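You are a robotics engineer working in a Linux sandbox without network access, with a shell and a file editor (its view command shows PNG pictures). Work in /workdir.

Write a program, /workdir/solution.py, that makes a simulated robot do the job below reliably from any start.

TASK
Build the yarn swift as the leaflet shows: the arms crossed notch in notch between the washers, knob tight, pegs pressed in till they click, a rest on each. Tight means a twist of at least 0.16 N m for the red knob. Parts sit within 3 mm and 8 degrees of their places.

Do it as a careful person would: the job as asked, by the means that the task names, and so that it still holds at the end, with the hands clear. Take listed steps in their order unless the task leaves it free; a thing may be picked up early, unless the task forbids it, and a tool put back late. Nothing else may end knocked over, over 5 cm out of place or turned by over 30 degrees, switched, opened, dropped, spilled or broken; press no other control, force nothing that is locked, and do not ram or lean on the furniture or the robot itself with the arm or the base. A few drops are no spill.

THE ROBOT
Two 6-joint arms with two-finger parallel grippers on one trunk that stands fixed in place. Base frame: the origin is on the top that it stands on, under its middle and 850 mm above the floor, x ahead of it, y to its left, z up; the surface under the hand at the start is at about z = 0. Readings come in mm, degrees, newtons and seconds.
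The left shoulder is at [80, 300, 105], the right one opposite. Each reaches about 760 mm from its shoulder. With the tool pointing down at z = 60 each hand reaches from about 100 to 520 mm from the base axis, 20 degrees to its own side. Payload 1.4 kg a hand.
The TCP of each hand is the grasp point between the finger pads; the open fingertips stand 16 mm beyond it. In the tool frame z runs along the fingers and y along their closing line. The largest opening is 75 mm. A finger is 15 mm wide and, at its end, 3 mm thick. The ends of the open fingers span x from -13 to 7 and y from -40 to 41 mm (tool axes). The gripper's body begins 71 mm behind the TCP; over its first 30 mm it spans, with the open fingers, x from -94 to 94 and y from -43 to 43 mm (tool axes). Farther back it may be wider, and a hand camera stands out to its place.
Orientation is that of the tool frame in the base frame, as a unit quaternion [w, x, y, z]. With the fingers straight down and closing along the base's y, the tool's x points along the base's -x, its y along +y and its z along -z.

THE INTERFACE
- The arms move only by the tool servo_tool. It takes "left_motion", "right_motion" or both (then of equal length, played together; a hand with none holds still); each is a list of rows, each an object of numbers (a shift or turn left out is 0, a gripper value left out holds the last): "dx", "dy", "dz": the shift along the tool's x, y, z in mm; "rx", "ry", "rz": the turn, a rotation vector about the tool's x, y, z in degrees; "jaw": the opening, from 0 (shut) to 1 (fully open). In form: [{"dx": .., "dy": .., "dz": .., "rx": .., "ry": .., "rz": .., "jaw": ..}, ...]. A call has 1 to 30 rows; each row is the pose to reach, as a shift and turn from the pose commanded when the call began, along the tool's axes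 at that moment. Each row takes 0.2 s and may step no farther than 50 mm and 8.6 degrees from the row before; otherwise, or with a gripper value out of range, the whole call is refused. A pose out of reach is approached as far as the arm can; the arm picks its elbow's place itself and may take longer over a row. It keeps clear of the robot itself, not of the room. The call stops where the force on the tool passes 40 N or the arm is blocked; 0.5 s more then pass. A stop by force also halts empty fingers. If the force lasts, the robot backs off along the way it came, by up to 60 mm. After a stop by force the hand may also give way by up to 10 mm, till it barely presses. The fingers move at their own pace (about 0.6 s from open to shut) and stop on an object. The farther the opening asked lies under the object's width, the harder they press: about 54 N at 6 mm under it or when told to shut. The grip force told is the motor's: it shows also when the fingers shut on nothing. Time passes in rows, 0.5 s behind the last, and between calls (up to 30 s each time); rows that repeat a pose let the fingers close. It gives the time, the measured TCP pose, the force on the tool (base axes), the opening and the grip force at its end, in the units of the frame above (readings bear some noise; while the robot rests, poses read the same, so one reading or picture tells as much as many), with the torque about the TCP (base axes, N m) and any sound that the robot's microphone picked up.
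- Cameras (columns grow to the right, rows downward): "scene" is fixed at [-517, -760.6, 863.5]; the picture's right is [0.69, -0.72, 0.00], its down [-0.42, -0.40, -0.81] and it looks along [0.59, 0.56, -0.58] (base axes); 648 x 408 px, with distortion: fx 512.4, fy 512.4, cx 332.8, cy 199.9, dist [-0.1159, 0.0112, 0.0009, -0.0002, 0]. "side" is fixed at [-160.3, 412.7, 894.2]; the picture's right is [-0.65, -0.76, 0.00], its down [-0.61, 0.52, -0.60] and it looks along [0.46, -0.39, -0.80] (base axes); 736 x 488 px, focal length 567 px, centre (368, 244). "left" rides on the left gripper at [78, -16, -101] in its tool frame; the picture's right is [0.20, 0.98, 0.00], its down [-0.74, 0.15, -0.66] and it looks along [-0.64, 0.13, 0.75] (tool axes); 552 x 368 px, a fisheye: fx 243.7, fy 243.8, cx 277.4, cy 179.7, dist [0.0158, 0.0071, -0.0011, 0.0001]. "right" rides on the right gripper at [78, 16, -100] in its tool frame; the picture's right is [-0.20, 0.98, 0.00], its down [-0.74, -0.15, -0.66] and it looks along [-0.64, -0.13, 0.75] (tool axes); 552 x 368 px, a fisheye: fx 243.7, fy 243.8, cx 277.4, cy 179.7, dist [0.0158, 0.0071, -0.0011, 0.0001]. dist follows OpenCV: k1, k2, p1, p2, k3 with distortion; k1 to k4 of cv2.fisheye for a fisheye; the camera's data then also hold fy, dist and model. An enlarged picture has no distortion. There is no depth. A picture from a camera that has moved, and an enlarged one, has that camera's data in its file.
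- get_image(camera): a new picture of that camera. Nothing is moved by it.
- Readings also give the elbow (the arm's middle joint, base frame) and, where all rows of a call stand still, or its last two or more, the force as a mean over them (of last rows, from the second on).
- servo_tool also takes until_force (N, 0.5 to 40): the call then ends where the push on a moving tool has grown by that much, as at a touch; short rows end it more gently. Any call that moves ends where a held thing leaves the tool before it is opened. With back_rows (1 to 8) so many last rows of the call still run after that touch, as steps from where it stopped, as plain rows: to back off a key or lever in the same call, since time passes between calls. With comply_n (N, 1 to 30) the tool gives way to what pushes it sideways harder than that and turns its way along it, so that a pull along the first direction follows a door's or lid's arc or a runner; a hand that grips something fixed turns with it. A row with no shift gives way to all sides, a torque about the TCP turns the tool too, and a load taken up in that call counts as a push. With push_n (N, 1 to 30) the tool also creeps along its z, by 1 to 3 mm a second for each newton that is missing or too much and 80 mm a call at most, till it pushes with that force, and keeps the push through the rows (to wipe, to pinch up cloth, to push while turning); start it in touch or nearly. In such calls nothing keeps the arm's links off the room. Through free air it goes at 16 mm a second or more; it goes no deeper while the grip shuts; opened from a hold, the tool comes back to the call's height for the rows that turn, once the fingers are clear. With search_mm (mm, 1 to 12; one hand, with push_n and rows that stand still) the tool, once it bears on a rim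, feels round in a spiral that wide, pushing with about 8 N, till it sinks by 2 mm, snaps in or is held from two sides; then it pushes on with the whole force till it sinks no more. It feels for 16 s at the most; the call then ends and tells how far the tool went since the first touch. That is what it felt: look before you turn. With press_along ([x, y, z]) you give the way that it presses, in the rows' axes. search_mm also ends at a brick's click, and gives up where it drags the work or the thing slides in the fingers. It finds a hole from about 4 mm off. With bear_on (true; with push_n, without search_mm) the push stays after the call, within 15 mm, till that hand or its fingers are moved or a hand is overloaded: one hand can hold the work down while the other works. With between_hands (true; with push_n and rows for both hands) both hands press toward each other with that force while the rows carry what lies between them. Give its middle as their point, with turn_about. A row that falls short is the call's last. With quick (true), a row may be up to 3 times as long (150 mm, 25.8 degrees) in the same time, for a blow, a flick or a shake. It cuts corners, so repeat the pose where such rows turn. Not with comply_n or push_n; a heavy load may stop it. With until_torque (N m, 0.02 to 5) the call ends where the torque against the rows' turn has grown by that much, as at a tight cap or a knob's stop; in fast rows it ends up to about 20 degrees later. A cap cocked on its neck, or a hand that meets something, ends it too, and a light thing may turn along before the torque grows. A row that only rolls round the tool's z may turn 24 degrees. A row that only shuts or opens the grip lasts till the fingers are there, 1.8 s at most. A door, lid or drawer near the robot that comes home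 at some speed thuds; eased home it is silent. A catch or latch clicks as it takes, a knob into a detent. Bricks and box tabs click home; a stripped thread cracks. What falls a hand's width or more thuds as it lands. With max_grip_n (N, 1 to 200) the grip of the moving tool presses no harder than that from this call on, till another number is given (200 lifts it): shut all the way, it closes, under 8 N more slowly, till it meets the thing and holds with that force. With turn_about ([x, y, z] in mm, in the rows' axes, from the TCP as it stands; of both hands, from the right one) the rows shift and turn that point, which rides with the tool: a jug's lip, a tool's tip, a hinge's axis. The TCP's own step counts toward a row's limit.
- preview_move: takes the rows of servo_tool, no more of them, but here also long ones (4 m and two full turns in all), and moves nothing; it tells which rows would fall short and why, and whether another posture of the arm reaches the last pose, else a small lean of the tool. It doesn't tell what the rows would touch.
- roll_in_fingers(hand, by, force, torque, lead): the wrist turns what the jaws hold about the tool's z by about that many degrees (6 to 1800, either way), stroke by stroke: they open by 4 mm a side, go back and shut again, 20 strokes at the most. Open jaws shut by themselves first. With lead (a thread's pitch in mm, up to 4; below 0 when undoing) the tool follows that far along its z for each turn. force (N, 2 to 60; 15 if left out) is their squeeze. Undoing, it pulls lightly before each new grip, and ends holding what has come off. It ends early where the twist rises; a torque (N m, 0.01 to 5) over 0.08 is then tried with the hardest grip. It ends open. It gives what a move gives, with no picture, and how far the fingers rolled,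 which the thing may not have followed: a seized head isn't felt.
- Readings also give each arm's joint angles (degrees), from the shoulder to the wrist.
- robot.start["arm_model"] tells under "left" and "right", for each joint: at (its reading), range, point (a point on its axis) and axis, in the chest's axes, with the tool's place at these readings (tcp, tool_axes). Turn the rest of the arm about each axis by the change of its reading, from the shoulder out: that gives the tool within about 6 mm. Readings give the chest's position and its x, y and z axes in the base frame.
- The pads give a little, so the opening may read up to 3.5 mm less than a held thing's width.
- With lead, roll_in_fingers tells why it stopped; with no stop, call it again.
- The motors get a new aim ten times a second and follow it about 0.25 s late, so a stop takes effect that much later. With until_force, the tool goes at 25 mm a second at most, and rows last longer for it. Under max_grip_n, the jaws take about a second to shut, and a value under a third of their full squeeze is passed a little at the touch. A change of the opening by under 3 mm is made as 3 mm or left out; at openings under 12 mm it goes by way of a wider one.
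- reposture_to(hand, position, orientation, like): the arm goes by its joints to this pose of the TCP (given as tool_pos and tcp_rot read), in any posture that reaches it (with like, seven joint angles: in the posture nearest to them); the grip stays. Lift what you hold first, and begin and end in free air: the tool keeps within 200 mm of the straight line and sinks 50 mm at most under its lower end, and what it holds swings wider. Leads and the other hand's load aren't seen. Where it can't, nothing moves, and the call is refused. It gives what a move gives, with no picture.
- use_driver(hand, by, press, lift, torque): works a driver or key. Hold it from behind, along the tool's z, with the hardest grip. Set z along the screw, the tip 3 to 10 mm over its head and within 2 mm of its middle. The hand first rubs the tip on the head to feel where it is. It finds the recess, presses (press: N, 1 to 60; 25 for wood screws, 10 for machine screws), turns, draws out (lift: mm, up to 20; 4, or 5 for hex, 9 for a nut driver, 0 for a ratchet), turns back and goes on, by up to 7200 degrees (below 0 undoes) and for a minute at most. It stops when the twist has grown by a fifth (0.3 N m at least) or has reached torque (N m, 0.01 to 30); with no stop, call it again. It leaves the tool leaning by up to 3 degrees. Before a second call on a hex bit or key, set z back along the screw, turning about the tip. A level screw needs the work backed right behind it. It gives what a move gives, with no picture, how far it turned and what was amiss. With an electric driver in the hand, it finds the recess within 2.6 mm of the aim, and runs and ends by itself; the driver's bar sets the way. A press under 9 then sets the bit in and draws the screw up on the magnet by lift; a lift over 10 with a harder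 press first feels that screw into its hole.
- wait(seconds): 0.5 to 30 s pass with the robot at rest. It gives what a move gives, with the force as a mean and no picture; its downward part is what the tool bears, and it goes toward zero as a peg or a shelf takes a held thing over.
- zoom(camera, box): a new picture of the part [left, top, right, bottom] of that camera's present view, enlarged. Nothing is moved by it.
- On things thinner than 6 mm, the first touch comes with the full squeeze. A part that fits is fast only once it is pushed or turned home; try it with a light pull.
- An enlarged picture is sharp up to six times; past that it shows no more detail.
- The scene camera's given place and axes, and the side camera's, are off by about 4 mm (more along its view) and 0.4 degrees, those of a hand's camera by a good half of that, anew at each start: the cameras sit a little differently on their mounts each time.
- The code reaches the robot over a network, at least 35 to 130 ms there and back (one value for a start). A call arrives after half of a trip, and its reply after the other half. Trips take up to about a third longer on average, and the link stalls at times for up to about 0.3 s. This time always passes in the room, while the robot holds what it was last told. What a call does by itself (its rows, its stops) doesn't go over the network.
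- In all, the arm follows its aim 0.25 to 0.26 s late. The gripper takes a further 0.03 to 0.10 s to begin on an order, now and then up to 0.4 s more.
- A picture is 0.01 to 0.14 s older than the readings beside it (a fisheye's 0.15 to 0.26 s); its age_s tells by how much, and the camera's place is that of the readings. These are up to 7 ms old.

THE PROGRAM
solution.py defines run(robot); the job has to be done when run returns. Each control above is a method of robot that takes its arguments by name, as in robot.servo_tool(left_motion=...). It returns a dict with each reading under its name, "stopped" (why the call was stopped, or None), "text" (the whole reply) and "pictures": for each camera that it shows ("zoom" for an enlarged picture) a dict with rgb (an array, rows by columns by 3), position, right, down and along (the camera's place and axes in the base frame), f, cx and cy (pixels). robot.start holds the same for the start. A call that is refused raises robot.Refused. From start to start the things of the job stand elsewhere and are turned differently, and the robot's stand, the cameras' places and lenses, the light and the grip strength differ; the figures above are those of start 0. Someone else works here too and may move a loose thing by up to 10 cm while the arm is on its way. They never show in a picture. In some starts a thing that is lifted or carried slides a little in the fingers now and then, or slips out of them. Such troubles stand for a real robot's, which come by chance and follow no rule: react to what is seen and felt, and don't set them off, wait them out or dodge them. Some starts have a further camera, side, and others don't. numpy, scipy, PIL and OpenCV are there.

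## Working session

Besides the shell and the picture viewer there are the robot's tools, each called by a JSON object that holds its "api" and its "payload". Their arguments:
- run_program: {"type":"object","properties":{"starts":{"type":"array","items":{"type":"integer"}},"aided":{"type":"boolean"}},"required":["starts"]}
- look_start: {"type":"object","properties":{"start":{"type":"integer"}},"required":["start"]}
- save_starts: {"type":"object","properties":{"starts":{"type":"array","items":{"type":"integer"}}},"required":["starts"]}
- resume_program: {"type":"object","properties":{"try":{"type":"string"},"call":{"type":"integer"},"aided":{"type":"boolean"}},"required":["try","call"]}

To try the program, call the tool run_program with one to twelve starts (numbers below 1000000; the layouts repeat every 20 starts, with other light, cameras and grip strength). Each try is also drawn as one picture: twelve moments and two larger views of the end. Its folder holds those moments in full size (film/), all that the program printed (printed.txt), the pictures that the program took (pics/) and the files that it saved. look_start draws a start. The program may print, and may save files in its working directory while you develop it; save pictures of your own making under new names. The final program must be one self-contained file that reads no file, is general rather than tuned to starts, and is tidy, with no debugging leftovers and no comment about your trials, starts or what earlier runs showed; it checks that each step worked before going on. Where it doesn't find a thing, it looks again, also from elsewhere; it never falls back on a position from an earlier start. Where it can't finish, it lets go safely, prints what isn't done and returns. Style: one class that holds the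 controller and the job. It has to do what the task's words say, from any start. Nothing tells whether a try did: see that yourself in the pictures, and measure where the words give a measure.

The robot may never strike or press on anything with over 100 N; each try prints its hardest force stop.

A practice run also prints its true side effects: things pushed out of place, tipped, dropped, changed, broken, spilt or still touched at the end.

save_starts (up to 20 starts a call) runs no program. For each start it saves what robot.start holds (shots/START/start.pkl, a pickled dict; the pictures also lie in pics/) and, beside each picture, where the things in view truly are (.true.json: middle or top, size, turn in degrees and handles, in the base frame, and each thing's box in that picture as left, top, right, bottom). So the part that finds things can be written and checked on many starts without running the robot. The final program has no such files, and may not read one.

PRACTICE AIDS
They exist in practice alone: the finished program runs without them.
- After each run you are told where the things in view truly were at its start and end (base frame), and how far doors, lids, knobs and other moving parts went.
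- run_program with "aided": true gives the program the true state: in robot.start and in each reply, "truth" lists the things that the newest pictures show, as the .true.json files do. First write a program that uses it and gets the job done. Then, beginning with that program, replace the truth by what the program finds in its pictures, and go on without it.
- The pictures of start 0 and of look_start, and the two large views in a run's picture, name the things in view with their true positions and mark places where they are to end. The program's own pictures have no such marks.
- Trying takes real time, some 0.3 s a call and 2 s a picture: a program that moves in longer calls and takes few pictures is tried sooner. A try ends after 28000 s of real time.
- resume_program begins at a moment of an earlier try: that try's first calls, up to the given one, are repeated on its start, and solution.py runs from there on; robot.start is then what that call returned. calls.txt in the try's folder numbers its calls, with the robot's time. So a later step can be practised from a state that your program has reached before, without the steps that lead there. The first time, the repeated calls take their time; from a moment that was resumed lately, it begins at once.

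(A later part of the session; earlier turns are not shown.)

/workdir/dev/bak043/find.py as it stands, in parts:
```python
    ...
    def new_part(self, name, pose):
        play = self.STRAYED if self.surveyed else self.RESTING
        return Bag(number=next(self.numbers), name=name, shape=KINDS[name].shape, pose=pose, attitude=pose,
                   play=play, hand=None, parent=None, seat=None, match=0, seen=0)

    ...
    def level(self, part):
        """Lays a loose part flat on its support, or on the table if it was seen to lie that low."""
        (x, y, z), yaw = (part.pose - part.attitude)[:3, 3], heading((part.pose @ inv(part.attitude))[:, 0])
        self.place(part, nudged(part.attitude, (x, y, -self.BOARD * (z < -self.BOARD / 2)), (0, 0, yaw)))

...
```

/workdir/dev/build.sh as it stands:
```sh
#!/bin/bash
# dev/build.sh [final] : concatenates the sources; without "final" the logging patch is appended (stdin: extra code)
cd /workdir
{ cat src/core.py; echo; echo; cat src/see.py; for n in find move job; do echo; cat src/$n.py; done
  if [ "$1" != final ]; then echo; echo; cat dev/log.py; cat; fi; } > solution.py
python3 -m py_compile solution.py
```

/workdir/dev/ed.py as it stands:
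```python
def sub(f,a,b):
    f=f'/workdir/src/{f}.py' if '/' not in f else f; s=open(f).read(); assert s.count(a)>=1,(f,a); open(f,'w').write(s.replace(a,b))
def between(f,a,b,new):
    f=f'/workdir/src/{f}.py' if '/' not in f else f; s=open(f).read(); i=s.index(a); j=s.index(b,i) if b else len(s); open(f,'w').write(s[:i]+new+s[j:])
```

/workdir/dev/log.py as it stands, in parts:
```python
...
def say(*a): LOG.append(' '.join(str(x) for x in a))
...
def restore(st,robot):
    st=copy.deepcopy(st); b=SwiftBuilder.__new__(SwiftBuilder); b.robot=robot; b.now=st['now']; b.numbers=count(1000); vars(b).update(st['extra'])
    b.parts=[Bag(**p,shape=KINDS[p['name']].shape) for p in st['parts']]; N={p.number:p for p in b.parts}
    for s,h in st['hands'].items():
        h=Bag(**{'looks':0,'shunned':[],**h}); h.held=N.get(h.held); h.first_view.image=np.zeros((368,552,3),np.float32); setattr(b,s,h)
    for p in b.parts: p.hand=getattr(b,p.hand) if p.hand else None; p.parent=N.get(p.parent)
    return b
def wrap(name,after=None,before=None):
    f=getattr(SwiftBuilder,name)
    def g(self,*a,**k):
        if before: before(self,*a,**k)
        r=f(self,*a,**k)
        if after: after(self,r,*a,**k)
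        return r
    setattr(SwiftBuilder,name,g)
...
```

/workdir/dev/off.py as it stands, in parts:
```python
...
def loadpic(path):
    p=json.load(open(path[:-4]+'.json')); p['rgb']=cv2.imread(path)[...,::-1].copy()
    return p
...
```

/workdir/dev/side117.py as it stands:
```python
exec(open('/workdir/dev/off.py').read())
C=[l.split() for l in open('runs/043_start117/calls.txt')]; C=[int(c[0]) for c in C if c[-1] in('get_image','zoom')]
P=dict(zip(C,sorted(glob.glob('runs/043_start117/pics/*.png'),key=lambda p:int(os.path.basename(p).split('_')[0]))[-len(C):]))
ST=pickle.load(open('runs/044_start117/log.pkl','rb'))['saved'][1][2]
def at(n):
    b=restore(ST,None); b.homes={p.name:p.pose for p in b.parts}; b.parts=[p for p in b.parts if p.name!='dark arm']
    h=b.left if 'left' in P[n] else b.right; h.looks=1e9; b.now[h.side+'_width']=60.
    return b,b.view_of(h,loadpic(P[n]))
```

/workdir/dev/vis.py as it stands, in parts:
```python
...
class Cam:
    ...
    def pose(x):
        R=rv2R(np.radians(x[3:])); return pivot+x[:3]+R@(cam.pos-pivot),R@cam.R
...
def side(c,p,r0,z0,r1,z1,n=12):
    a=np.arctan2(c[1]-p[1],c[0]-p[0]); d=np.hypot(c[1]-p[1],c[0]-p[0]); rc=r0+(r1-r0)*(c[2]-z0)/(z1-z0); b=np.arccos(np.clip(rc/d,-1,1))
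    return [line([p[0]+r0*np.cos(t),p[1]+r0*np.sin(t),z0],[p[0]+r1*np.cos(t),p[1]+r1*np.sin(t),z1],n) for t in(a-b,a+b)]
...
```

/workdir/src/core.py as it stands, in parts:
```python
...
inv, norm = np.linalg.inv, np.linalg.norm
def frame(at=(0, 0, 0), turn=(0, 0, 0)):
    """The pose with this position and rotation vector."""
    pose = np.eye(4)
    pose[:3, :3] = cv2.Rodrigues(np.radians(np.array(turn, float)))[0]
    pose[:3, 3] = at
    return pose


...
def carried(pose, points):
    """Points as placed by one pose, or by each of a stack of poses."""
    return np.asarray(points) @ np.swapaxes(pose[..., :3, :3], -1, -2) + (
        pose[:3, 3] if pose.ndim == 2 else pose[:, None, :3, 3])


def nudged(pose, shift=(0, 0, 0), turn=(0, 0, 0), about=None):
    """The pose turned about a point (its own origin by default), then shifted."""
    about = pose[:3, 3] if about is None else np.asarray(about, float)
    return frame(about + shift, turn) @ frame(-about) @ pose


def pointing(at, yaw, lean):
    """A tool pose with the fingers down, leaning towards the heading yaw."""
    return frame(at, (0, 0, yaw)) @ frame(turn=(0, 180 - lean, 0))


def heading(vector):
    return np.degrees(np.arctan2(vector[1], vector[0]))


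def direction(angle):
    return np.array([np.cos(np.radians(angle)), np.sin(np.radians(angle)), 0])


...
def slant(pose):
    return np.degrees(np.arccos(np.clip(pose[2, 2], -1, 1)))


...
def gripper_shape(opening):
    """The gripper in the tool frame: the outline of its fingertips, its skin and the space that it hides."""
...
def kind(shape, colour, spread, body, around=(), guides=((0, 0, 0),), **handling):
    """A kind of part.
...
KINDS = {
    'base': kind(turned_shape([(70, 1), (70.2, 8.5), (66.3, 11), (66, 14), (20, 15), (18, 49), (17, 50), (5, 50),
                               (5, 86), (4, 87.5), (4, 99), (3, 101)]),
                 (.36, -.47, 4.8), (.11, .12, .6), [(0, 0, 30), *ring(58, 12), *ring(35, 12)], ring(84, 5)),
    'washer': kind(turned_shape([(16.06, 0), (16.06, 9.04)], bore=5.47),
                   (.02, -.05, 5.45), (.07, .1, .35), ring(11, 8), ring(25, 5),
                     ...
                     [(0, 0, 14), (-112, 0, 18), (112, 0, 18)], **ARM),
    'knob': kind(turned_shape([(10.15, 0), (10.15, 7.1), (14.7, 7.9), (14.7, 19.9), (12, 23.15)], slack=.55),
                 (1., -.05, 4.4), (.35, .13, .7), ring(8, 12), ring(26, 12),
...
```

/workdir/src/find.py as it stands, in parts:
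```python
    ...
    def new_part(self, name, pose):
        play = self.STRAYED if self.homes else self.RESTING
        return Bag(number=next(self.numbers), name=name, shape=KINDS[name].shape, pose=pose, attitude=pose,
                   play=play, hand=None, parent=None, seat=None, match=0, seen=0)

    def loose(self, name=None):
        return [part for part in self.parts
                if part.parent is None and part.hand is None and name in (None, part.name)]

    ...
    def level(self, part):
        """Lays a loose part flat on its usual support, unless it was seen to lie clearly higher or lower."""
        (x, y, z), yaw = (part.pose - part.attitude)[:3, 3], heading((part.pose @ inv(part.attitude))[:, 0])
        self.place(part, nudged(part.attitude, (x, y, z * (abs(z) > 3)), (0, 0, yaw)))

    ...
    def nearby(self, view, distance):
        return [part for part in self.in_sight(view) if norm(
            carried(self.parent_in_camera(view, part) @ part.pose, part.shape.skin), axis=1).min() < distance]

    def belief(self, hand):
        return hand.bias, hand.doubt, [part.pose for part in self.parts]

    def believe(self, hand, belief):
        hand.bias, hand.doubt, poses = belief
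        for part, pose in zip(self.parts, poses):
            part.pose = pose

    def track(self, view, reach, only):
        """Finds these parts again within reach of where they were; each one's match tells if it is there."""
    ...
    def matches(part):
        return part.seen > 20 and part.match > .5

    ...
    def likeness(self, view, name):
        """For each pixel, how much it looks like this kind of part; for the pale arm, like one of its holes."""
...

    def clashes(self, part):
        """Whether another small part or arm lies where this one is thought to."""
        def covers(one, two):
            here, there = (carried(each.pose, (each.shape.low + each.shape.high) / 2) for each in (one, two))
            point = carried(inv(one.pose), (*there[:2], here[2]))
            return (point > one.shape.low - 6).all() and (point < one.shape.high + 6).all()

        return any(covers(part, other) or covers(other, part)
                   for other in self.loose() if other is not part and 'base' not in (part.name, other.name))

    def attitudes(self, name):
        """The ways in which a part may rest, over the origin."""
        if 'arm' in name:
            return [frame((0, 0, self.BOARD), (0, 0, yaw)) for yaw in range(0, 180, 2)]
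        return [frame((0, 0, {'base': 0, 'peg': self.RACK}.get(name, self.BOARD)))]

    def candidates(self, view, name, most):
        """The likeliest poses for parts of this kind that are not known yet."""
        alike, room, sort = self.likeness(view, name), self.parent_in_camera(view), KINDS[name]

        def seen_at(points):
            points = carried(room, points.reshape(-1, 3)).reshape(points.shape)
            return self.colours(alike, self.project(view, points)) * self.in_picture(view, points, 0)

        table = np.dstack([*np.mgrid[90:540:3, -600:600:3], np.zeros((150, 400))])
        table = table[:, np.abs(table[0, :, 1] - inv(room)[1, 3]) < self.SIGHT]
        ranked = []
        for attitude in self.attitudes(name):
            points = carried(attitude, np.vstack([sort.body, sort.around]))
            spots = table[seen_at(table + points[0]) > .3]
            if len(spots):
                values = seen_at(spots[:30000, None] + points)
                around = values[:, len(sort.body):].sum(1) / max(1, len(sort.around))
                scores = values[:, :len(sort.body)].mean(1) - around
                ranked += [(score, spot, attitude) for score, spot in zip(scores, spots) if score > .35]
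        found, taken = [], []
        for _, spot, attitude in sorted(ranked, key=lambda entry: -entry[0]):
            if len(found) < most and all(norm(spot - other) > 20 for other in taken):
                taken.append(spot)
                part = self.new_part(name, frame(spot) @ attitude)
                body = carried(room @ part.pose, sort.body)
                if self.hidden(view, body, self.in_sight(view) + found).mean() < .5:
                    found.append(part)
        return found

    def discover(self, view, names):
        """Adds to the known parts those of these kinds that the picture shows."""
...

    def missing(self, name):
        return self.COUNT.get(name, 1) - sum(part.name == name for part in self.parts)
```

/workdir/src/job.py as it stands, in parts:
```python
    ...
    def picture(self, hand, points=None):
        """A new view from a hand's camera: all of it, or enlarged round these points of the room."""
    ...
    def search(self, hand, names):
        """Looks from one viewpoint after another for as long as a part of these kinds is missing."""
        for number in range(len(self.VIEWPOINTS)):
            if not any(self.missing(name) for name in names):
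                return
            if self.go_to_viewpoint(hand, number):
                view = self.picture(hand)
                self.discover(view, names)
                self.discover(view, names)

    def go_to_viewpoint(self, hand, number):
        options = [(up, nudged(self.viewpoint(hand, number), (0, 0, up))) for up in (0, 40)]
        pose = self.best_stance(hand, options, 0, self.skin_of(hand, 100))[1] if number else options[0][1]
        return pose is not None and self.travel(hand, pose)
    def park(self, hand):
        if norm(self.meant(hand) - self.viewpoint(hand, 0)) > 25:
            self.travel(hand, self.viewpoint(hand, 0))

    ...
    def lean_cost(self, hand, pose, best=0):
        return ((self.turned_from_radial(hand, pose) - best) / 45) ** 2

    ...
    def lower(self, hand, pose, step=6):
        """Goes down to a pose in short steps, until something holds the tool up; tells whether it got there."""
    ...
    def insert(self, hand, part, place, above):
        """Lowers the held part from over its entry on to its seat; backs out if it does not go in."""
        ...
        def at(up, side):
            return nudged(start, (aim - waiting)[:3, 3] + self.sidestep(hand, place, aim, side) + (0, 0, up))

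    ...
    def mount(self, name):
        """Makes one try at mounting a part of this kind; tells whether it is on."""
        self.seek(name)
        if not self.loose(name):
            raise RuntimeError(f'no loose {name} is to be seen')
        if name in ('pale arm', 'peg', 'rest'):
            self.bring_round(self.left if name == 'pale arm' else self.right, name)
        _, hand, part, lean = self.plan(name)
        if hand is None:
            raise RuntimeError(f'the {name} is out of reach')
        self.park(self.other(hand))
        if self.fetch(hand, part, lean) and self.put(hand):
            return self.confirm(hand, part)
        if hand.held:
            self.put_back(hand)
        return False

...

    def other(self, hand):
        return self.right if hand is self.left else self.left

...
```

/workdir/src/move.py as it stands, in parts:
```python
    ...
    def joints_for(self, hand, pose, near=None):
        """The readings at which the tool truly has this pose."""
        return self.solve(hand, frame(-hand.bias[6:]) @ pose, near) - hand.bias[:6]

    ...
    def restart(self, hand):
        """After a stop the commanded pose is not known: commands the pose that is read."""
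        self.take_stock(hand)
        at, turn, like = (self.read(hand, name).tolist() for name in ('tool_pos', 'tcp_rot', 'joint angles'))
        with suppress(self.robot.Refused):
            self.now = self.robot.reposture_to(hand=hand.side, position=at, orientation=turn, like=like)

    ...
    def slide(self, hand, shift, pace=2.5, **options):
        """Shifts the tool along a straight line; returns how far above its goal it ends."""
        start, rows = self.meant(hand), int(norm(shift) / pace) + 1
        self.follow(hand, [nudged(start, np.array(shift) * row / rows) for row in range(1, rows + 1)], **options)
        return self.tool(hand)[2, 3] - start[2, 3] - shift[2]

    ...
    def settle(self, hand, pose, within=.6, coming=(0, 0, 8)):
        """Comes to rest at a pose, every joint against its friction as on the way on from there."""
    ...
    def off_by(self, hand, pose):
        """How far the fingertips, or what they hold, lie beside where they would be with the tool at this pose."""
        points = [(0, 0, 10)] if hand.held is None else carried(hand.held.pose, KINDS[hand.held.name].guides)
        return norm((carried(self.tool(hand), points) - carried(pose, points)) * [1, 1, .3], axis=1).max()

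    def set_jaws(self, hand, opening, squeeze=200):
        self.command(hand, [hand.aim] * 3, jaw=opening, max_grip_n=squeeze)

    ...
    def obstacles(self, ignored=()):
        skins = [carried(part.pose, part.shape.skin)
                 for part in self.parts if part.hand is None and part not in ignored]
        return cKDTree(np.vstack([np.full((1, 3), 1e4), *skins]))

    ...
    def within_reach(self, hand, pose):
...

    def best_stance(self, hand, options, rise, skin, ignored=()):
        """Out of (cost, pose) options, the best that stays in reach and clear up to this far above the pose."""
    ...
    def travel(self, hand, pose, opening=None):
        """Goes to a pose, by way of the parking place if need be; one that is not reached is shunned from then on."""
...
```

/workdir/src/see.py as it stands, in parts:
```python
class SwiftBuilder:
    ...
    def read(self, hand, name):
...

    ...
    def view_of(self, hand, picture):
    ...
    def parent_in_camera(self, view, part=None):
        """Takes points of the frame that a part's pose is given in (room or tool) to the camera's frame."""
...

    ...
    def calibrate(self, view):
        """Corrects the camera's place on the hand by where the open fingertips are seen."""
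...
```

```bash
cd /workdir; cat > dev/resurvey.py <<'EOF'
# replays the surveys of logged runs with the present code: dev/resurvey.py k n
exec(open('/workdir/dev/off.py').read())
import time
k,n=int(sys.argv[1]),int(sys.argv[2])
for d in sorted(glob.glob('runs/029_*')+glob.glob('runs/031_*')+glob.glob('runs/033_*')+glob.glob('runs/044_*'))[k::n]:
    L=pickle.load(open(d+'/log.pkl','rb')); V=L['views']; A=sorted(glob.glob(d+'/pics/*.png'),key=lambda p:int(os.path.basename(p).split('_')[0])); P=A[-len(V):]
    end=L['saved'][0][0]; b=restore(V[0]['state'],None); b.homes={}; out=d[5:]+' '; t=time.time()
    for e,p in zip(V,P):
        if e['n']>end: break
        h=getattr(b,e['side']); b.now=e['state']['now']; v=b.view_of(h,loadpic(p))
        names=['dark arm','pale arm','washer','knob','base'] if h is b.left else ['rest','peg','base']
        if v.fisheye is None:
            b.calibrate(v)
            if h is b.left:
                looks=h.looks; h.looks=1e9; f=b.view_of(h,loadpic([a for a in A if a.endswith('000_left.png')][0])); h.looks=looks
                b.discover(f,names[:2]); out+='first:%s '%''.join(q.name[0] for q in b.parts)
        else:
            b.discover(v,names); b.discover(v,names); out+='%s%s '%(h.side[0],[x for x in names if b.missing(x)] or '')
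    old=L['saved'][0][2]['parts']
    errs=[(min(norm(q.pose[:2,3]-o['pose'][:2,3]) for o in old if o['name']==q.name),q.name) for q in b.parts]
    print(out,'n',len(b.parts),len(old),'worst %.1f %s'%max(errs),'%.0fs'%(time.time()-t),flush=True)
EOF
(OMP_NUM_THREADS=1 python3 dev/resurvey.py 0 2 > /tmp/r0.txt 2>&1 &  OMP_NUM_THREADS=1 python3 dev/resurvey.py 1 2 > /tmp/r1.txt 2>&1; wait); sort /tmp/r0.txt /tmp/r1.txt | cut -c1-170
```

```text
029_start20 first: l['pale arm', 'base'] l['pale arm', 'base'] l['pale arm'] l['pale arm'] l['pale arm'] l['pale arm'] l['pale arm'] r['peg']  n 12 13 worst 9.1 peg 46s
029_start22 first:p l['base'] l['base'] l r  n 14 14 worst 25.6 peg 17s
029_start23 first: l['dark arm', 'pale arm'] l['pale arm'] l r['peg']  n 13 14 worst 62.3 peg 38s
029_start28 first:pd l r  n 14 14 worst 1.5 base 7s
029_start29 first:p l r  n 14 14 worst 52.5 peg 14s
029_start30 first:p l['base'] l['base'] l r['peg']  n 13 14 worst 9.6 peg 17s
029_start31 first: l['pale arm'] l r  n 14 14 worst 15.9 peg 18s
029_start32 first:pd l r['peg']  n 13 14 worst 20.9 peg 7s
029_start33 first:p l['base'] r['peg', 'base'] r['base']  n 13 14 worst 65.4 peg 15s
029_start35 first: l['base'] l['base'] l r['peg'] r  n 14 14 worst 65.0 peg 10s
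031_start41 first: l['pale arm'] l r['peg']  n 13 14 worst 2.7 knob 22s
031_start42 first:p l r['peg']  n 13 14 worst 32.1 peg 13s
031_start44 first:d l['pale arm', 'base'] l['base'] r['base']  n 13 14 worst 21.9 peg 13s
031_start45 first:pd l['base'] l['base'] l['base'] l r['peg']  n 13 14 worst 2.3 peg 9s
031_start46 first:pd l r['peg'] r  n 14 14 worst 64.2 peg 9s
031_start47 first:p l['dark arm'] r  n 13 14 worst 9.7 peg 16s
031_start54 first: l['pale arm'] l r['peg']  n 12 14 worst 2.1 pale arm 22s
031_start56 first: l['pale arm', 'base'] l['base'] l r['peg']  n 12 14 worst 3.8 dark arm 23s
031_start57 first: l['dark arm', 'pale arm', 'base'] l['base'] r['peg', 'base']  n 12 14 worst 10.0 peg 41s
031_start58 first:pd l['washer', 'base'] l['washer', 'base'] l['washer'] l['washer'] l['washer'] l['washer'] l['washer'] r['peg'] r  n 13 13 worst 1.9 peg 11s
033_start60 first:p l['dark arm'] r['peg'] r['peg']  n 11 14 worst 10.7 pale arm 24s
033_start63 first:pd l r['peg'] r  n 14 14 worst 65.0 peg 8s
033_start66 first:p l r l  n 14 14 worst 30.7 peg 15s
033_start68 first:d l['pale arm', 'base'] l['base'] l r['peg']  n 13 14 worst 1.1 pale arm 12s
033_start69 first:p l r['peg']  n 12 14 worst 1.9 peg 11s
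033_start70 first:p l['base'] l['base'] l r['peg'] r  n 14 14 worst 64.3 peg 17s
033_start71 first:pd l r  n 14 14 worst 63.7 peg 7s
033_start72 first:pd l r['peg'] r['peg']  n 13 14 worst 1.2 peg 7s
033_start73 first:p l r['peg'] r['peg']  n 12 14 worst 1.5 peg 14s
033_start75 first:p l['base'] l['base'] l r['peg'] r['peg']  n 12 14 worst 0.5 pale arm 17s
044_start117 first:pd l r['peg']  n 13 14 worst 1.0 base 7s
```

```bash
cd /workdir && sed -i "s#exec(open('src/core.py').read()); exec(''.join(open(f'src/{n}.py').read()+'\\\\n' for n in ('see','find','move','job') if os.path.exists(f'src/{n}.py')))#SRC=os.environ.get('SRC','src'); exec(open(SRC+'/core.py').read()); exec(''.join(open(f'{SRC}/{n}.py').read()+'\\\\n' for n in ('see','find','move','job')))#" dev/off.py && grep -n "SRC" dev/off.py | cut -c1-80 && sed -i "s/b.homes={};/b.homes={}; b.surveyed=False;/" dev/resurvey.py && export SRC=dev/bak043 OMP_NUM_THREADS=1 && (python3 dev/resurvey.py 0 2 > /tmp/o0.txt 2>&1 & python3 dev/resurvey.py 1 2 > /tmp/o1.txt 2>&1; wait); sort /tmp/o0.txt /tmp/o1.txt | cut -c1-170
```

```text
5:SRC=os.environ.get('SRC','src'); exec(open(SRC+'/core.py').read()); exec(''.jo
029_start20 first: l['pale arm', 'base'] l['pale arm', 'base'] l['pale arm', 'base'] l['pale arm', 'base'] l['pale arm', 'base'] l['pale arm', 'base'] l['pale arm', 'base
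029_start22 first:p l['base'] l['base'] l r  n 14 14 worst 0.4 knob 5s
029_start23 first:d l['pale arm'] l['pale arm'] l r  n 14 14 worst 3.0 washer 9s
029_start28 first:dp l r['peg']  n 13 14 worst 9.2 peg 4s
029_start29 first:dp l r  n 14 14 worst 1.7 base 3s
029_start30 first:p l['base'] l['base'] l r  n 14 14 worst 5.2 peg 5s
029_start31 first: l['pale arm'] l r  n 14 14 worst 11.4 base 7s
029_start32 first:p l r  n 14 14 worst 0.2 washer 4s
029_start33 first:p l r['peg'] r  n 14 14 worst 0.7 washer 5s
029_start35 first:d l['base'] l['base'] l r['peg'] r  n 14 14 worst 1.6 pale arm 6s
031_start41 first: l['pale arm', 'base'] l['base'] r  n 14 14 worst 0.7 knob 7s
031_start42 first:p l r  n 14 14 worst 1.3 pale arm 4s
031_start44 first:d l['pale arm'] l r  n 14 14 worst 0.5 base 6s
031_start45 first:dp l['base'] l['base'] l['base'] l r  n 14 14 worst 0.6 knob 5s
031_start46 first:dp l r['peg'] r  n 14 14 worst 64.4 peg 4s
031_start47 first:p l r  n 14 14 worst 9.8 peg 4s
031_start54 first:d l['pale arm'] l r  n 14 14 worst 0.3 knob 7s
031_start56 first:d l['pale arm', 'base'] l['base'] l r  n 14 14 worst 2.0 pale arm 7s
031_start57 first: l['pale arm'] l r['peg']  n 13 14 worst 1.7 rest 8s
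031_start58 first:dp l['washer', 'base'] l['washer', 'base'] l['washer'] l['washer'] l['washer'] l['washer'] l['washer'] r['peg'] r  n 13 13 worst 16.0 pale arm 7s
033_start60 first:p l r['peg'] r['peg']  n 13 14 worst 9.5 pale arm 5s
033_start63 first:dp l r r  n 14 14 worst 1.0 rest 4s
033_start66 first:dp l r l  n 14 14 worst 13.6 peg 4s
033_start68 first: l['pale arm', 'base'] l['base'] l r  n 14 14 worst 0.3 knob 8s
033_start69 first:dp l r  n 14 14 worst 0.2 base 4s
033_start70 first:p l['base'] l['base'] l r r  n 14 14 worst 2.2 peg 6s
033_start71 first:dp l r  n 14 14 worst 3.1 base 4s
033_start72 first:p l r r  n 14 14 worst 12.1 knob 5s
033_start73 first:p l r r  n 14 14 worst 1.6 base 5s
033_start75 first:p l['base'] l['base'] l r r  n 14 14 worst 1.5 pale arm 5s
044_start117 first:p l r  n 14 14 worst 8.0 peg 5s
```

```bash
cd /workdir && cp src/find.py /tmp/find_new.py && cp dev/bak043/core.py dev/bak043/find.py src/ && cat > /tmp/e4.py <<'EOF'
def sub(path, a, b):
    s=open(path).read(); assert s.count(a)==1,(path,a,s.count(a)); open(path,'w').write(s.replace(a,b))
new=open('/tmp/find_new.py').read()
clashes=new[new.index("    def clashes(self"):new.index("    def attitudes(self")]
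sub('src/core.py',"""    'knob': kind(turned_shape""","""    'dark bar': kind(None, (.36, -.25, 4.4), (.13, .13, .6),  # how the dark arm looks when its holes do not show
                     [(side * x, y, 12) for x, y in ((25, 0), (60, 5), (95, -5), (122, 5), (126, -5))
                      for side in (-1, 1)],
                     [*product((-100, 0, 100), (-30, 30), (12,)), *product((-141, -136, 136, 141), (0,), (12,))]),
    'knob': kind(turned_shape""")
sub('src/find.py',"play = self.STRAYED if self.surveyed else self.RESTING","play = self.STRAYED if self.homes else self.RESTING")
sub('src/find.py','''"""Lays a loose part flat on its support, or on the table if it was seen to lie that low."""''','''"""Lays a loose part flat on its usual support, unless it was seen to lie clearly higher or lower."""''')
sub('src/find.py',"(x, y, -self.BOARD * (z < -self.BOARD / 2))","(x, y, z * (abs(z) > 4))")
sub('src/find.py',"""    def candidates(self, view, name, most):
        \"\"\"The likeliest poses for parts of this kind that are not known yet.\"\"\"
        alike, room, sort = self.likeness(view, name), self.parent_in_camera(view), KINDS[name]
""","""    def candidates(self, view, name, most, looks=None):
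        \"\"\"The likeliest poses for parts of this kind that are not known yet, by its own looks or by another's.\"\"\"
        alike, room, sort = self.likeness(view, looks or name), self.parent_in_camera(view), KINDS[looks or name]
""")
sub('src/find.py',"""    def missing(self, name):
""",'''    def find_arm(self, view, name):
        """Adds to the known parts an arm that has strayed, whichever face it lies on."""
        guesses = self.candidates(view, name, 2)
        if name == 'dark arm':
            guesses += self.candidates(view, name, 2, looks='dark bar')
        for arm in guesses:
            self.parts.append(arm)
            if self.find_face(view, arm) and not self.clashes(arm):
                return
            self.parts.remove(arm)

    def find_face(self, view, arm):
        """Tries an arm on each of its four faces and keeps the best; tells whether that fits the picture."""
        start, tries = self.belief(view.hand), []
        for roll in (0, 90, -90, 180):
            arm.pose = arm.attitude = self.rolled(arm.pose, roll)
            self.track(view, 13, [arm])
            self.track(view, 4, [arm])
            tries.append((arm.match - .03 * bool(roll), arm.attitude, self.belief(view.hand)))
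            self.believe(view.hand, start)
        _, arm.attitude, belief = max(tries, key=lambda each: each[0])
        self.believe(view.hand, belief)
        self.track(view, 4, [arm])
        return self.matches(arm)

    def rolled(self, pose, roll):
        """An arm's pose at the place of this one, resting on the board with this roll about its length."""
        (x, y, _), height = carried(pose, (0, 0, 9)), np.abs(direction(roll)[:2]) @ (9, 15)
        level = frame((x, y, self.BOARD + height), (0, 0, heading(pose[:, 0])))
        return level @ frame(turn=(roll, 0, 0)) @ frame((0, 0, -9))

'''+clashes+"""    def missing(self, name):
""")
sub('src/job.py',"""                view = self.picture(hand)
                self.discover(view, names)
                self.discover(view, names)
""","""                view = self.picture(hand)
                if self.homes and 'arm' in names[0]:
                    self.find_arm(view, names[0])
                else:
                    self.discover(view, names)
                    self.discover(view, names)
""")
sub('src/job.py',"""    def other(self, hand):
""",'''    def tipping_stance(self, hand, arm):
        """The tool's poses for taking an arm by its upper half, and for leaning it over at its home."""
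        roll, middle = heading(arm.pose[2, [2, 1]]), carried(arm.pose, (0, 0, 9))
        width, ends = (18, [np.sign(roll) * 35]) if abs(roll) < 135 else (30, [111, -111])
        fingers, best = gripper_shape(width + 12).skin, (np.inf, None, None)
        for yaw, end, turn, lean in product((0, 180), ends, (0, 180), (5, 20)):
            take = frame(middle, (0, 0, heading(arm.pose[:, 0]) + yaw)) @ pointing((33, 0, 0), 0, lean)
            take = take @ frame((0, 0, -16))
            held = inv(take) @ arm.pose
            leave = self.rolled(self.homes[arm.name] @ frame(turn=(0, 0, turn)), end) @ inv(held)
            if carried(leave, fingers)[:, 2].min() > self.BOARD - 4:
                skin = np.vstack([fingers, carried(held, arm.shape.skin)])
                cost = sum(self.best_stance(hand, [(self.lean_cost(hand, pose), pose)], 45, body, [arm])[0]
                           for pose, body in ((take, fingers), (leave, skin)))
                best = min(best, (cost, take, leave), key=lambda option: option[0])
        return width, *best[1:]

    def tip_over(self, arm):
        """Takes an arm that lies on a wrong face to its home, and lets it fall on to the next face."""
        hand = self.left if self.homes[arm.name][1, 3] > 0 else self.right
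        self.park(self.other(hand))
        for up in (60, 30):
            width, take, leave = self.tipping_stance(hand, arm)
            if take is None:
                raise RuntimeError(f'the {arm.name} lies on a wrong face and cannot be turned')
            self.travel(hand, nudged(take, (0, 0, up)), width + 12)
            if not self.find_face(self.picture(hand), arm):
                self.parts.remove(arm)
            if arm not in self.parts or slant(arm.pose) < 45:
                return
        width, take, leave = self.tipping_stance(hand, arm)
        if take is None or self.off_by(hand, nudged(take, (0, 0, 30))) > 15:
            return
        self.settle(hand, nudged(take, (0, 0, 22)), 1.2)
        self.lower(hand, take)
        self.set_jaws(hand, 0)
        if abs(self.read(hand, 'width') - width) < 5:
            hand.held, arm.hand, arm.pose = arm, hand, inv(take) @ arm.pose
            self.slide(hand, (0, 0, 45), pace=8)
            self.travel(hand, nudged(leave, (0, 0, 45)))
            self.settle(hand, nudged(leave, (0, 0, 15)), 2)
            self.lower(hand, leave)
            self.set_jaws(hand, width + 5)
            self.slide(hand, -30 * leave[:3, 2])
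        hand.held = None
        self.parts.remove(arm)
        self.set_jaws(hand, width + 12)
        self.slide(hand, (0, 0, 50), pace=10)

    def other(self, hand):
''')
sub('src/job.py',"""            raise RuntimeError(f'no loose {name} is to be seen')
""","""            raise RuntimeError(f'no loose {name} is to be seen')
        if 'arm' in name and slant(self.loose(name)[0].pose) > 45:
            self.tip_over(self.loose(name)[0])
            return False
""")
EOF
python3 /tmp/e4.py; cat > /tmp/t.py <<'EOF'
exec(open('/workdir/dev/side117.py').read())
for n in (69,71,75,79,81):
    b,v=at(n); b.homes={p['name']:p['pose'] for p in ST['parts']}; b.find_arm(v,'dark arm'); print(n,[(carried(p.pose,(0,0,9)).round(),'%.0f %.0f %.2f'%(heading(p.pose[:,0]),slant(p.pose),p.match)) for p in b.loose('dark arm')])
    if n==69:
        arm=b.loose('dark arm')[0]; p0=arm.pose
        for roll in (90,-90,180):
            arm.pose=b.rolled(p0,roll); w,t,l=b.tipping_stance(b.left,arm)
            print('  roll',roll,w,*[(x[:3,3],x[:3,2],'%.0f'%heading(-x[:3,0]),b.joints_for(b.left,x).round()) if x is not None else None for x in (t,l)])
EOF
python3 /tmp/t.py
```

```text
69 [(array([353., 257.,  22.]), '86 90 0.54')]
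  roll 90 18 None None
  roll -90 18 None None
  roll 180 30 None None
71 [(array([356., 256.,  21.]), '85 90 0.65')]
75 []
79 [(array([350., 255.,  21.]), '85 90 0.66')]
81 []
```

```bash
cd /workdir && python3 - <<'EOF'
def sub(path, a, b):
    s=open(path).read(); assert s.count(a)==1,(path,a,s.count(a)); open(path,'w').write(s.replace(a,b))
sub('src/find.py',"""            self.track(view, 13, [arm])
            self.track(view, 4, [arm])
""","""            self.track(view, 13, [arm])
            self.track(view, 7, [arm, *self.nearby(view, self.SIGHT)])
""")
EOF
cat > /tmp/t.py <<'EOF'
exec(open('/workdir/dev/side117.py').read())
for n in (69,71,75,79,81):
    b,v=at(n); b.homes={p['name']:p['pose'] for p in ST['parts']}; b.find_arm(v,'dark arm'); print(n,[(carried(p.pose,(0,0,9)).round(),'%.0f %.0f %.2f'%(heading(p.pose[:,0]),slant(p.pose),p.match)) for p in b.loose('dark arm')])
    if n==71: keep=b
b=keep; arm=b.loose('dark arm')[0]; p0=arm.pose; hand=b.left
for roll in (90,-90,180):
    arm.pose=b.rolled(p0,roll); middle=carried(arm.pose,(0,0,9)); width, ends = (18, [np.sign(roll) * 35]) if abs(roll) < 135 else (30, [111, -111]); fingers=gripper_shape(width+12).skin
    for yaw, end, turn, lean in product((0, 180), ends, (0, 180), (5, 20)):
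        take = frame(middle, (0, 0, heading(arm.pose[:, 0]) + yaw)) @ pointing((33, 0, 0), 0, lean) @ frame((0, 0, -16)); held = inv(take) @ arm.pose
        leave = b.rolled(b.homes[arm.name] @ frame(turn=(0, 0, turn)), end) @ inv(held); ob=b.obstacles([arm])
        if lean==5 or roll==90: print(roll,yaw,end,turn,lean,'low %.0f'%carried(leave,fingers)[:,2].min(),[(int(b.within_reach(hand,p)),int(b.within_reach(hand,nudged(p,(0,0,45)))),'%.0f'%ob.query(carried(p,fingers))[0].min()) for p in (take,leave)],b.joints_for(hand,leave).round(),leave[:3,2].round(1))
print(hand.limits.T)
EOF
python3 /tmp/t.py
```

```text
69 [(array([354., 257.,  23.]), '86 90 0.54')]
71 [(array([357., 257.,  23.]), '85 90 0.65')]
75 [(array([358., 258.,  23.]), '85 90 0.69')]
79 [(array([353., 256.,  23.]), '85 90 0.67')]
81 []
90 0 35 0 5 low 8 [(1, 1, '6'), (0, 1, '10')] [-19. -40. 176.  -9.  80.  79.] [ 0.8  0.1 -0.6]
90 0 35 0 20 low 8 [(1, 1, '5'), (0, 1, '3')] [  4. -45. 177.  -4. 114.  92.] [ 0.8  0.3 -0.5]
90 0 35 180 5 low 8 [(1, 1, '6'), (0, 0, '6')] [ 12.  58.  61. 116.  78. -83.] [-0.8 -0.1 -0.6]
90 0 35 180 20 low 8 [(1, 1, '5'), (0, 0, '3')] [  5.  57.  64. 115.  68. -87.] [-0.8 -0.3 -0.5]
90 180 35 0 5 low 8 [(1, 1, '9'), (0, 1, '1')] [ 35. -31. 173. -12. 114. -69.] [ 0.8 -0.1 -0.6]
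90 180 35 0 20 low 8 [(1, 1, '8'), (0, 1, '4')] [ 15. -43. 177. -10.  84. -81.] [ 0.8 -0.4 -0.5]
90 180 35 180 5 low 8 [(1, 1, '9'), (0, 0, '6')] [ -5.  57.  64. 115. 101.  87.] [-0.8  0.1 -0.6]
90 180 35 180 20 low 8 [(1, 1, '8'), (0, 0, '3')] [  2.  57.  64. 115. 111.  91.] [-0.8  0.4 -0.5]
-90 0 -35 0 5 low 8 [(1, 1, '6'), (0, 0, '6')] [ -5.  57.  64. 115. 101.  87.] [-0.8  0.1 -0.6]
-90 0 -35 180 5 low 8 [(1, 1, '6'), (0, 1, '1')] [ 35. -31. 173. -12. 114. -69.] [ 0.8 -0.1 -0.6]
-90 180 -35 0 5 low 8 [(1, 1, '9'), (0, 0, '6')] [ 12.  58.  61. 116.  78. -83.] [-0.8 -0.1 -0.6]
-90 180 -35 180 5 low 8 [(1, 1, '9'), (0, 1, '10')] [-19. -40. 176.  -9.  80.  79.] [ 0.8  0.1 -0.6]
180 0 111 0 5 low 2 [(1, 1, '4'), (0, 0, '1')] [-23.  -6. 190. -70.  74.  82.] [ 0.9  0.1 -0.4]
180 0 111 180 5 low 2 [(1, 1, '4'), (0, 0, '2')] [ 11.  73.  45. 132.  77. -86.] [-0.9 -0.1 -0.4]
180 0 -111 0 5 low 2 [(1, 1, '4'), (0, 0, '2')] [ -5.  71.  48. 130. 102.  88.] [-0.9  0.1 -0.4]
180 0 -111 180 5 low 2 [(1, 1, '4'), (0, 0, '2')] [ 40.  -5. 185. -64. 123. -74.] [ 0.9 -0.1 -0.4]
180 180 111 0 5 low 2 [(1, 1, '4'), (0, 0, '2')] [ 40.  -5. 185. -64. 123. -74.] [ 0.9 -0.1 -0.4]
180 180 111 180 5 low 2 [(1, 1, '4'), (0, 0, '2')] [ -5.  71.  48. 130. 102.  88.] [-0.9  0.1 -0.4]
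180 180 -111 0 5 low 2 [(1, 1, '4'), (0, 0, '2')] [ 11.  73.  45. 132.  77. -86.] [-0.9 -0.1 -0.4]
180 180 -111 180 5 low 2 [(1, 1, '4'), (0, 0, '1')] [-23.  -6. 190. -70.  74.  82.] [ 0.9  0.1 -0.4]
[[-148.  -88.    2.  -88.    2. -118.]
 [ 173.  118.  175.   88.  178.  118.]]
```

```bash
cd /workdir && python3 - <<'EOF'
import sys; sys.path.insert(0,'dev')
from ed import between
between('job',"    def tipping_stance(self","    def other(self",'''    def tipping_grip(self, hand, arm, width):
        """The tool's pose for taking an arm by its upper half; none if there is no room."""
        middle, yaw = carried(arm.pose, (0, 0, 9)), heading(arm.pose[:, 0])
        poses = [frame(middle, (0, 0, yaw + turn)) @ pointing((33, 0, 0), 0, 10) @ frame((0, 0, -16))
                 for turn in (0, 180)]
        options = [(self.lean_cost(hand, pose), pose) for pose in poses]
        return self.best_stance(hand, options, 45, gripper_shape(width + 12).skin, [arm])[1]

    def tipping_place(self, hand, arm, held, rolls):
        """The tool's pose for leaning a held arm over, to one of these rolls, on a free part of the board."""
        options = []
        for x, y, turn, roll in product(range(-60, 61, 20), range(-40, 41, 20), range(0, 360, 30), rolls):
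            pose = self.rolled(nudged(self.homes['dark arm'], (x, y, 0), (0, 0, turn)), roll) @ inv(held)
            options.append((self.lean_cost(hand, pose) / 4 + np.hypot(x, y) / 60, pose))
        skin = np.vstack([gripper_shape(40).skin, carried(held, arm.shape.skin)])
        return self.best_stance(hand, options, 45, skin, [arm])[1]

    def tip_over(self, arm):
        """Takes an arm that lies on a wrong face back to the board, and lets it fall on to the next face."""
        hand = self.left if self.homes['dark arm'][1, 3] > 0 else self.right
        self.park(self.other(hand))
        for up in (60, 30, None):
            roll = heading(arm.pose[2, [2, 1]])
            width, rolls = (18, [np.sign(roll) * 42]) if abs(roll) < 135 else (30, [111, -111])
            take = self.tipping_grip(hand, arm, width)
            if take is None or up is None:
                break
            self.travel(hand, nudged(take, (0, 0, up)), width + 12)
            if not self.find_face(self.picture(hand), arm):
                self.parts.remove(arm)
            if arm not in self.parts or slant(arm.pose) < 45:
                return
        leave = None if take is None else self.tipping_place(hand, arm, inv(take) @ arm.pose, rolls)
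        if leave is None:
            raise RuntimeError(f'there is no room to turn the {arm.name} the right way up')
        if self.off_by(hand, nudged(take, (0, 0, 30))) > 15:
            return
        self.settle(hand, nudged(take, (0, 0, 22)), 1.2)
        self.lower(hand, take)
        self.set_jaws(hand, 0)
        if abs(self.read(hand, 'width') - width) < 5:
            hand.held, arm.hand, arm.pose = arm, hand, inv(take) @ arm.pose
            self.slide(hand, (0, 0, 45), pace=8)
            if not self.travel(hand, nudged(leave, (0, 0, 45))):
                leave = take
                self.travel(hand, nudged(leave, (0, 0, 45)))
            self.settle(hand, nudged(leave, (0, 0, 15)), 2)
            self.lower(hand, leave)
            self.set_jaws(hand, width + 5)
            self.slide(hand, -30 * leave[:3, 2])
        hand.held = None
        self.parts.remove(arm)
        self.set_jaws(hand, width + 12)
        self.slide(hand, (0, 0, 50), pace=10)

''')
EOF
cat > /tmp/t.py <<'EOF'
exec(open('/workdir/dev/side117.py').read())
import time
b,v=at(71); b.homes={p['name']:p['pose'] for p in ST['parts']}; b.find_arm(v,'dark arm')
arm=b.loose('dark arm')[0]; p0=arm.pose; hand=b.left
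for roll in (90,-90,180):
    arm.pose=b.rolled(p0,roll); width, rolls = (18, [np.sign(roll) * 42]) if abs(roll) < 135 else (30, [111, -111]); t=time.time()
    take=b.tipping_grip(hand,arm,width); held=inv(take)@arm.pose; leave=b.tipping_place(hand,arm,held,rolls)
    print(roll,b.joints_for(hand,take).round(),'%.0fs'%(time.time()-t))
    if leave is not None:
        q=leave@held; print('   ',carried(q,(0,0,9)),'%.0f'%heading(q[:,0]),b.joints_for(hand,leave).round(),leave[:3,2],'low %.0f'%carried(leave,gripper_shape(width+5).skin)[:,2].min(),'gap %.0f'%b.obstacles([arm]).query(carried(leave,np.vstack([gripper_shape(40).skin, carried(held, arm.shape.skin)])))[0].min())
EOF
python3 /tmp/t.py; grep -n "" runs/044_start117/calls.txt | sed -n 50,62p | cut -c1-60 | head -3; grep STEP runs/044_start117/log.txt
```

```text
90 [ 17.  11. 111.  57.  82. -77.] 0s
    [321.39 303.84  24.73] 89 [ 19. -39. 169.   3.  95. -77.] [ 0.73 -0.18 -0.66] low 13 gap 20
-90 [ 17.  11. 111.  57.  82. -77.] 0s
    [341.33 303.8   24.73] -91 [-17. -30. 166.  -3.  89.  79.] [ 0.73  0.16 -0.66] low 13 gap 24
180 [ 17.  12. 112.  56.  82. -77.] 0s
    [321.34 263.85  25.23] 179 [-23.  38. 105.  70.  26. -36.] [ 0.16 -0.92 -0.35] low 5 gap 4
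50:50 92.3 s get_image
51:51 95.5 s servo_tool
52:52 98.5 s servo_tool
STEP 0 washer call 10 left 14 t 13.8
STEP 1 dark arm call 48 left 13 t 87.6
STEP 2 pale arm call 86 left 12 t 165.9
```

```bash
cd /workdir; python3 - <<'EOF' > dev/exp_side.py
import pickle,zlib,base64
from types import SimpleNamespace
n,step,st=pickle.load(open('runs/044_start117/log.pkl','rb'))['saved'][1]
print('RESUME[0]=%r'%base64.b64encode(zlib.compress(pickle.dumps([(1,67,st)]))))
print('''STOP[0]=3
_build=SwiftBuilder.build
def build(b):
    b.homes={p.name:p.pose for p in b.parts}; b.parts=[p for p in b.parts if p.name!='dark arm']; b.now=b.robot.start
    b.restart(b.left); _build(b)
SwiftBuilder.build=build
for _n in('find_face','tip_over'): wrap(_n,lambda b,r,*a,_n=_n:say('  ',_n,b.robot.n,r,carried(a[-1].pose,(0,0,9)),'%.0f'%heading(a[-1].pose[2,[2,1]])))
''')
EOF
dev/build.sh < dev/exp_side.py
```

```text
(no output)
```

{"api": "resume_program", "payload": {"try": "043_start117", "call": 67, "aided": true}}

```text
start 117: the program ran to its end; ended at 341 s after 96 calls; force stops 0; side effects: none; picture: runs/045_start117/film.png
truly, at the start (base frame, mm): swift base middle [285.0, -20.0, 50.0], turned 0.0 degrees; dark swift arm middle [320.0, 285.0, 17.0], turned -90.0 degrees; nylon washer middle [235.0, 375.0, 13.0], turned -90.0 degrees; yarn rest middle [265.0, -226.0, 16.0], turned -90.0 degrees; yarn rest middle [265.0, -290.0, 16.0], turned -90.0 degrees; pale swift arm middle [395.0, 285.0, 17.0], turned -90.0 degrees; nylon washer middle [218.0, 278.0, 13.0], turned -7.0 degrees; yarn rest middle [265.0, -354.0, 16.0], turned -90.0 degrees; yarn rest middle [265.0, -418.0, 16.0], turned -90.0 degrees; swift peg middle [345.0, -226.0, 67.0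], turned -90.0 degrees; swift peg middle [345.0, -290.0, 67.0], turned -90.0 degrees; swift peg middle [345.0, -354.0, 67.0], turned -90.0 degrees; swift peg middle [345.0, -418.0, 67.0], turned -90.0 degrees; red knob middle [235.0, 195.0, 20.0], turned -90.0 degrees; peg board middle [305.0, -322.0, 14.0], turned -90.0 degrees; arm board middle [305.0, 285.0, 4.0], turned -90.0 degrees
truly, at the end (base frame, mm): swift base middle [285.0, -20.0, 50.0], turned 0.0 degrees; dark swift arm middle [285.0, -20.0, 68.0], turned 76.0 degrees; nylon washer middle [235.0, 375.0, 12.0], turned -90.0 degrees; yarn rest middle [265.0, -226.0, 16.0], turned -90.0 degrees; yarn rest middle [265.0, -290.0, 16.0], turned -90.0 degrees; pale swift arm middle [285.0, -20.0, 68.0], turned -14.0 degrees; nylon washer middle [286.0, -20.0, 55.0], turned -89.0 degrees; yarn rest middle [265.0, -354.0, 16.0], turned -90.0 degrees; yarn rest middle [265.0, -418.0, 16.0], turned -90.0 degrees; swift peg middle [345.0, -226.0, 67.0], turned -90.0 degrees; swift peg middle [345.0, -290.0, 67.0], turned -90.0 degrees; swift peg middle [345.0, -354.0, 67.0], turned -90.0 degrees; swift peg middle [345.0, -418.0, 67.0], turned -90.0 degrees; red knob middle [235.0, 195.0, 20.0], turned -90.0 degrees; peg board middle [305.0, -322.0, 14.0], turned -90.0 degrees; eyelet press ram middle [370.0, -530.0, 109.0], slid to -0.0 (shut 0.0, open 22.0)
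truly, parts that move: eyelet press ram slides from 0 (shut) to 22 (open) mm: -0 at the start, -0 to -0 on the way, -0 at the end
calls 163 steps 5 real 328
```

```bash
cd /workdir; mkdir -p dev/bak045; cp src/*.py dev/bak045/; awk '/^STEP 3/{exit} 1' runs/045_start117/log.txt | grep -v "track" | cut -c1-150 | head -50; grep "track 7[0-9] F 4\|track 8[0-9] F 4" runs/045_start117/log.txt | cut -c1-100
```

```text
   restart 68 None 
STEP 1 dark arm call 68 left 13 t 139.2
   travel 69 left [230. 300. 168.] yaw -0 lean 0 True err [ 8.1 -0.4  1.6]
   find_face 70 False [339. 144.  23.] -90
   find_face 70 False [267.  60.  17.] 0
   find_face 70 True [354.6 257.4  22.1] 90
   travel 71 left [352.2 227.3  97.8] yaw -95 lean 10 True err [ 1.  -0.6  3.9]
   find_face 72 True [357.6 255.7  22.6] 90
   travel 73 left [354.4 225.7  68.4] yaw -96 lean 10 True err [ 1.5 -0.5  3.4]
   find_face 74 True [356.6 256.7  23.3] 90
    settle 76 off 1.0 trim [ 0.1  0.1 -0.3 -0.   0.1  0. ]
    slide 77 [-0. -0. -6.] short -0.3 lat [ 1.1 -1. ] F [-0.7 -0.8  2.8] T [0.06 0.02 0.06] w 30.0 0.0
    slide 78 [-0. -0. -6.] short -0.1 lat [ 0.4 -0.1] F [-1.  -0.9  3. ] T [0.06 0.06 0.01] w 30.0 0.0
    slide 79 [-0. -0. -6.] short -0.4 lat [ 0.5 -0.3] F [-0.3 -0.9  2.5] T [0.09 0.04 0.03] w 30.0 0.1
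    slide 80 [-0.  -0.  -3.6] short 0.2 lat [ 0.9 -0.4] F [ 0.  -0.5  2.6] T [0.06 0.04 0.05] w 30.0 0.1
   lower 80 True 
    jaws 81 (0,) F [-2.2 -0.3  4.3] T [ 0.15 -0.01  0.05] w 17.5 58.1
    slide 82 [ 0.  0. 45.] short -2.3 lat [-0.6 -0.2] F [-0.2 -0.5 -3.4] T [-0.03 -0.03  0.02] w 17.5 57.9
   travel 83 left [329.2 273.8  80.4] yaw -98 lean 49 True err [-4.1  0.6 -5.4]
    settle 85 off 0.4 trim [ 0.1 -0.6 -0.4 -0.7  0.5 -0.4]
    slide 86 [-0. -0. -6.] short 0.2 lat [-1.1  0.6] F [-2.  -1.9  3. ] T [0.02 0.11 0.09] w 17.5 58.4
    slide 87 [ 0. -0. -6.] short 0.4 lat [-0.1  0.9] F [ 0.  -1.4  3.2] T [0.07 0.13 0.07] w 17.5 58.5
    slide 88 [ 0.  -0.  -3.4] short 2.8 lat [1.3 1.1] F [-0.9 -1.2  3.6] T [0.12 0.06 0.12] w 17.5 57.7
    slide 89 [ 0.  -0.  -2.3] short 4.4 lat [2.3 1.5] F [-1.4 -1.1  4.1] T [0.16 0.07 0.17] w 17.5 58.3
   lower 89 True 
    jaws 90 (23,) F [-0.2 -0.3 -0.8] T [ 0.   -0.02  0.01] w 23.6 0.5
    slide 91 [-21.8   5.6  19.9] short 8.4 lat [ 3.4 -2.3] F [ 1.3  0.7 -3.3] T [-0.04 -0.07 -0.01] w 23.6 0.1
    jaws 92 (30,) F [-0.3  0.1 -3.5] T [ 0.02 -0.08 -0.06] w 30.4 0.0
    slide 93 [ 0.  0. 50.] short 9.4 lat [ 3.9 -2.7] F [ 0.8  1.6 -4.3] T [-0.04 -0.08 -0.06] w 30.4 0.1
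   tip_over 93 None [32.5 -0.  10.3] -90
STEP 2 dark arm call 93 left 13 t 203.5
   travel 94 left [230. 300. 168.] yaw -0 lean 0 True err [7.  1.5 0.8]
   find_face 95 False [309. 309.  17.] 180
   find_face 95 True [329.1 307.4  17.4] -0
  plan dark arm 4.0 left [329.1 307.4   8.4] 25
   travel 96 left [329.3 336.2  74.5] yaw 90 lean 25 True err [3.6 2.3 3.4]
   spot 97 True 
    settle 100 off 0.4 trim [ 0.   0.  -0.4  0.3  0.2  0.1]
    settle 102 off 0.9 trim [ 0.   0.  -0.4  0.3  0.2  0.1]
   line_up 103 True 
    slide 104 [  0.    0.  -22.8] short 0.3 lat [-0.8  0.5] F [-0.5 -0.8  2.5] T [0.09 0.02 0.02] w 48.3 0.0
    jaws 105 (0, 200) F [ 1.3 -1.3  4.7] T [-0.07  0.11  0.11] w 29.3 57.8
    slide 106 [ 0.  0. 14.] short -2.4 lat [-1.8  0.7] F [-0.3 -1.2 -4.2] T [ 0.07 -0.05  0.06] w 29.3 57.5
    slide 107 [ 0.  0. 22.] short -0.8 lat [-1.6  0.7] F [-0.3 -0.7 -3.2] T [ 0.07 -0.09  0.03] w 29.3 57.8
   fetch 107 True 
   travel 109 left [304.6 -54.4 136.2] yaw -105 lean 25 True err [-1.4  0.8  3. ]
   spot 110 True 
    settle 112 off 0.2 trim [ 0.  -1.2 -0.2 -0.2 -0.   0.1]
   line_up 113 True 
    settle 116 off 0.7 trim [-0.  -1.1 -0.1 -0.2  0.  -0. ]
    track 70 F 4  dar47/436[-16.0,-112.0,0.0]
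    track 70 F 4  dar24/378[-88.0,-196.0,-6.0]
    track 70 F 4  dar53/379[-0.4,1.4,-0.9]
    track 72 F 4  dar59/285[2.6,-0.3,-0.4]
    track 74 F 4  dar76/242[1.6,0.7,0.3]
```

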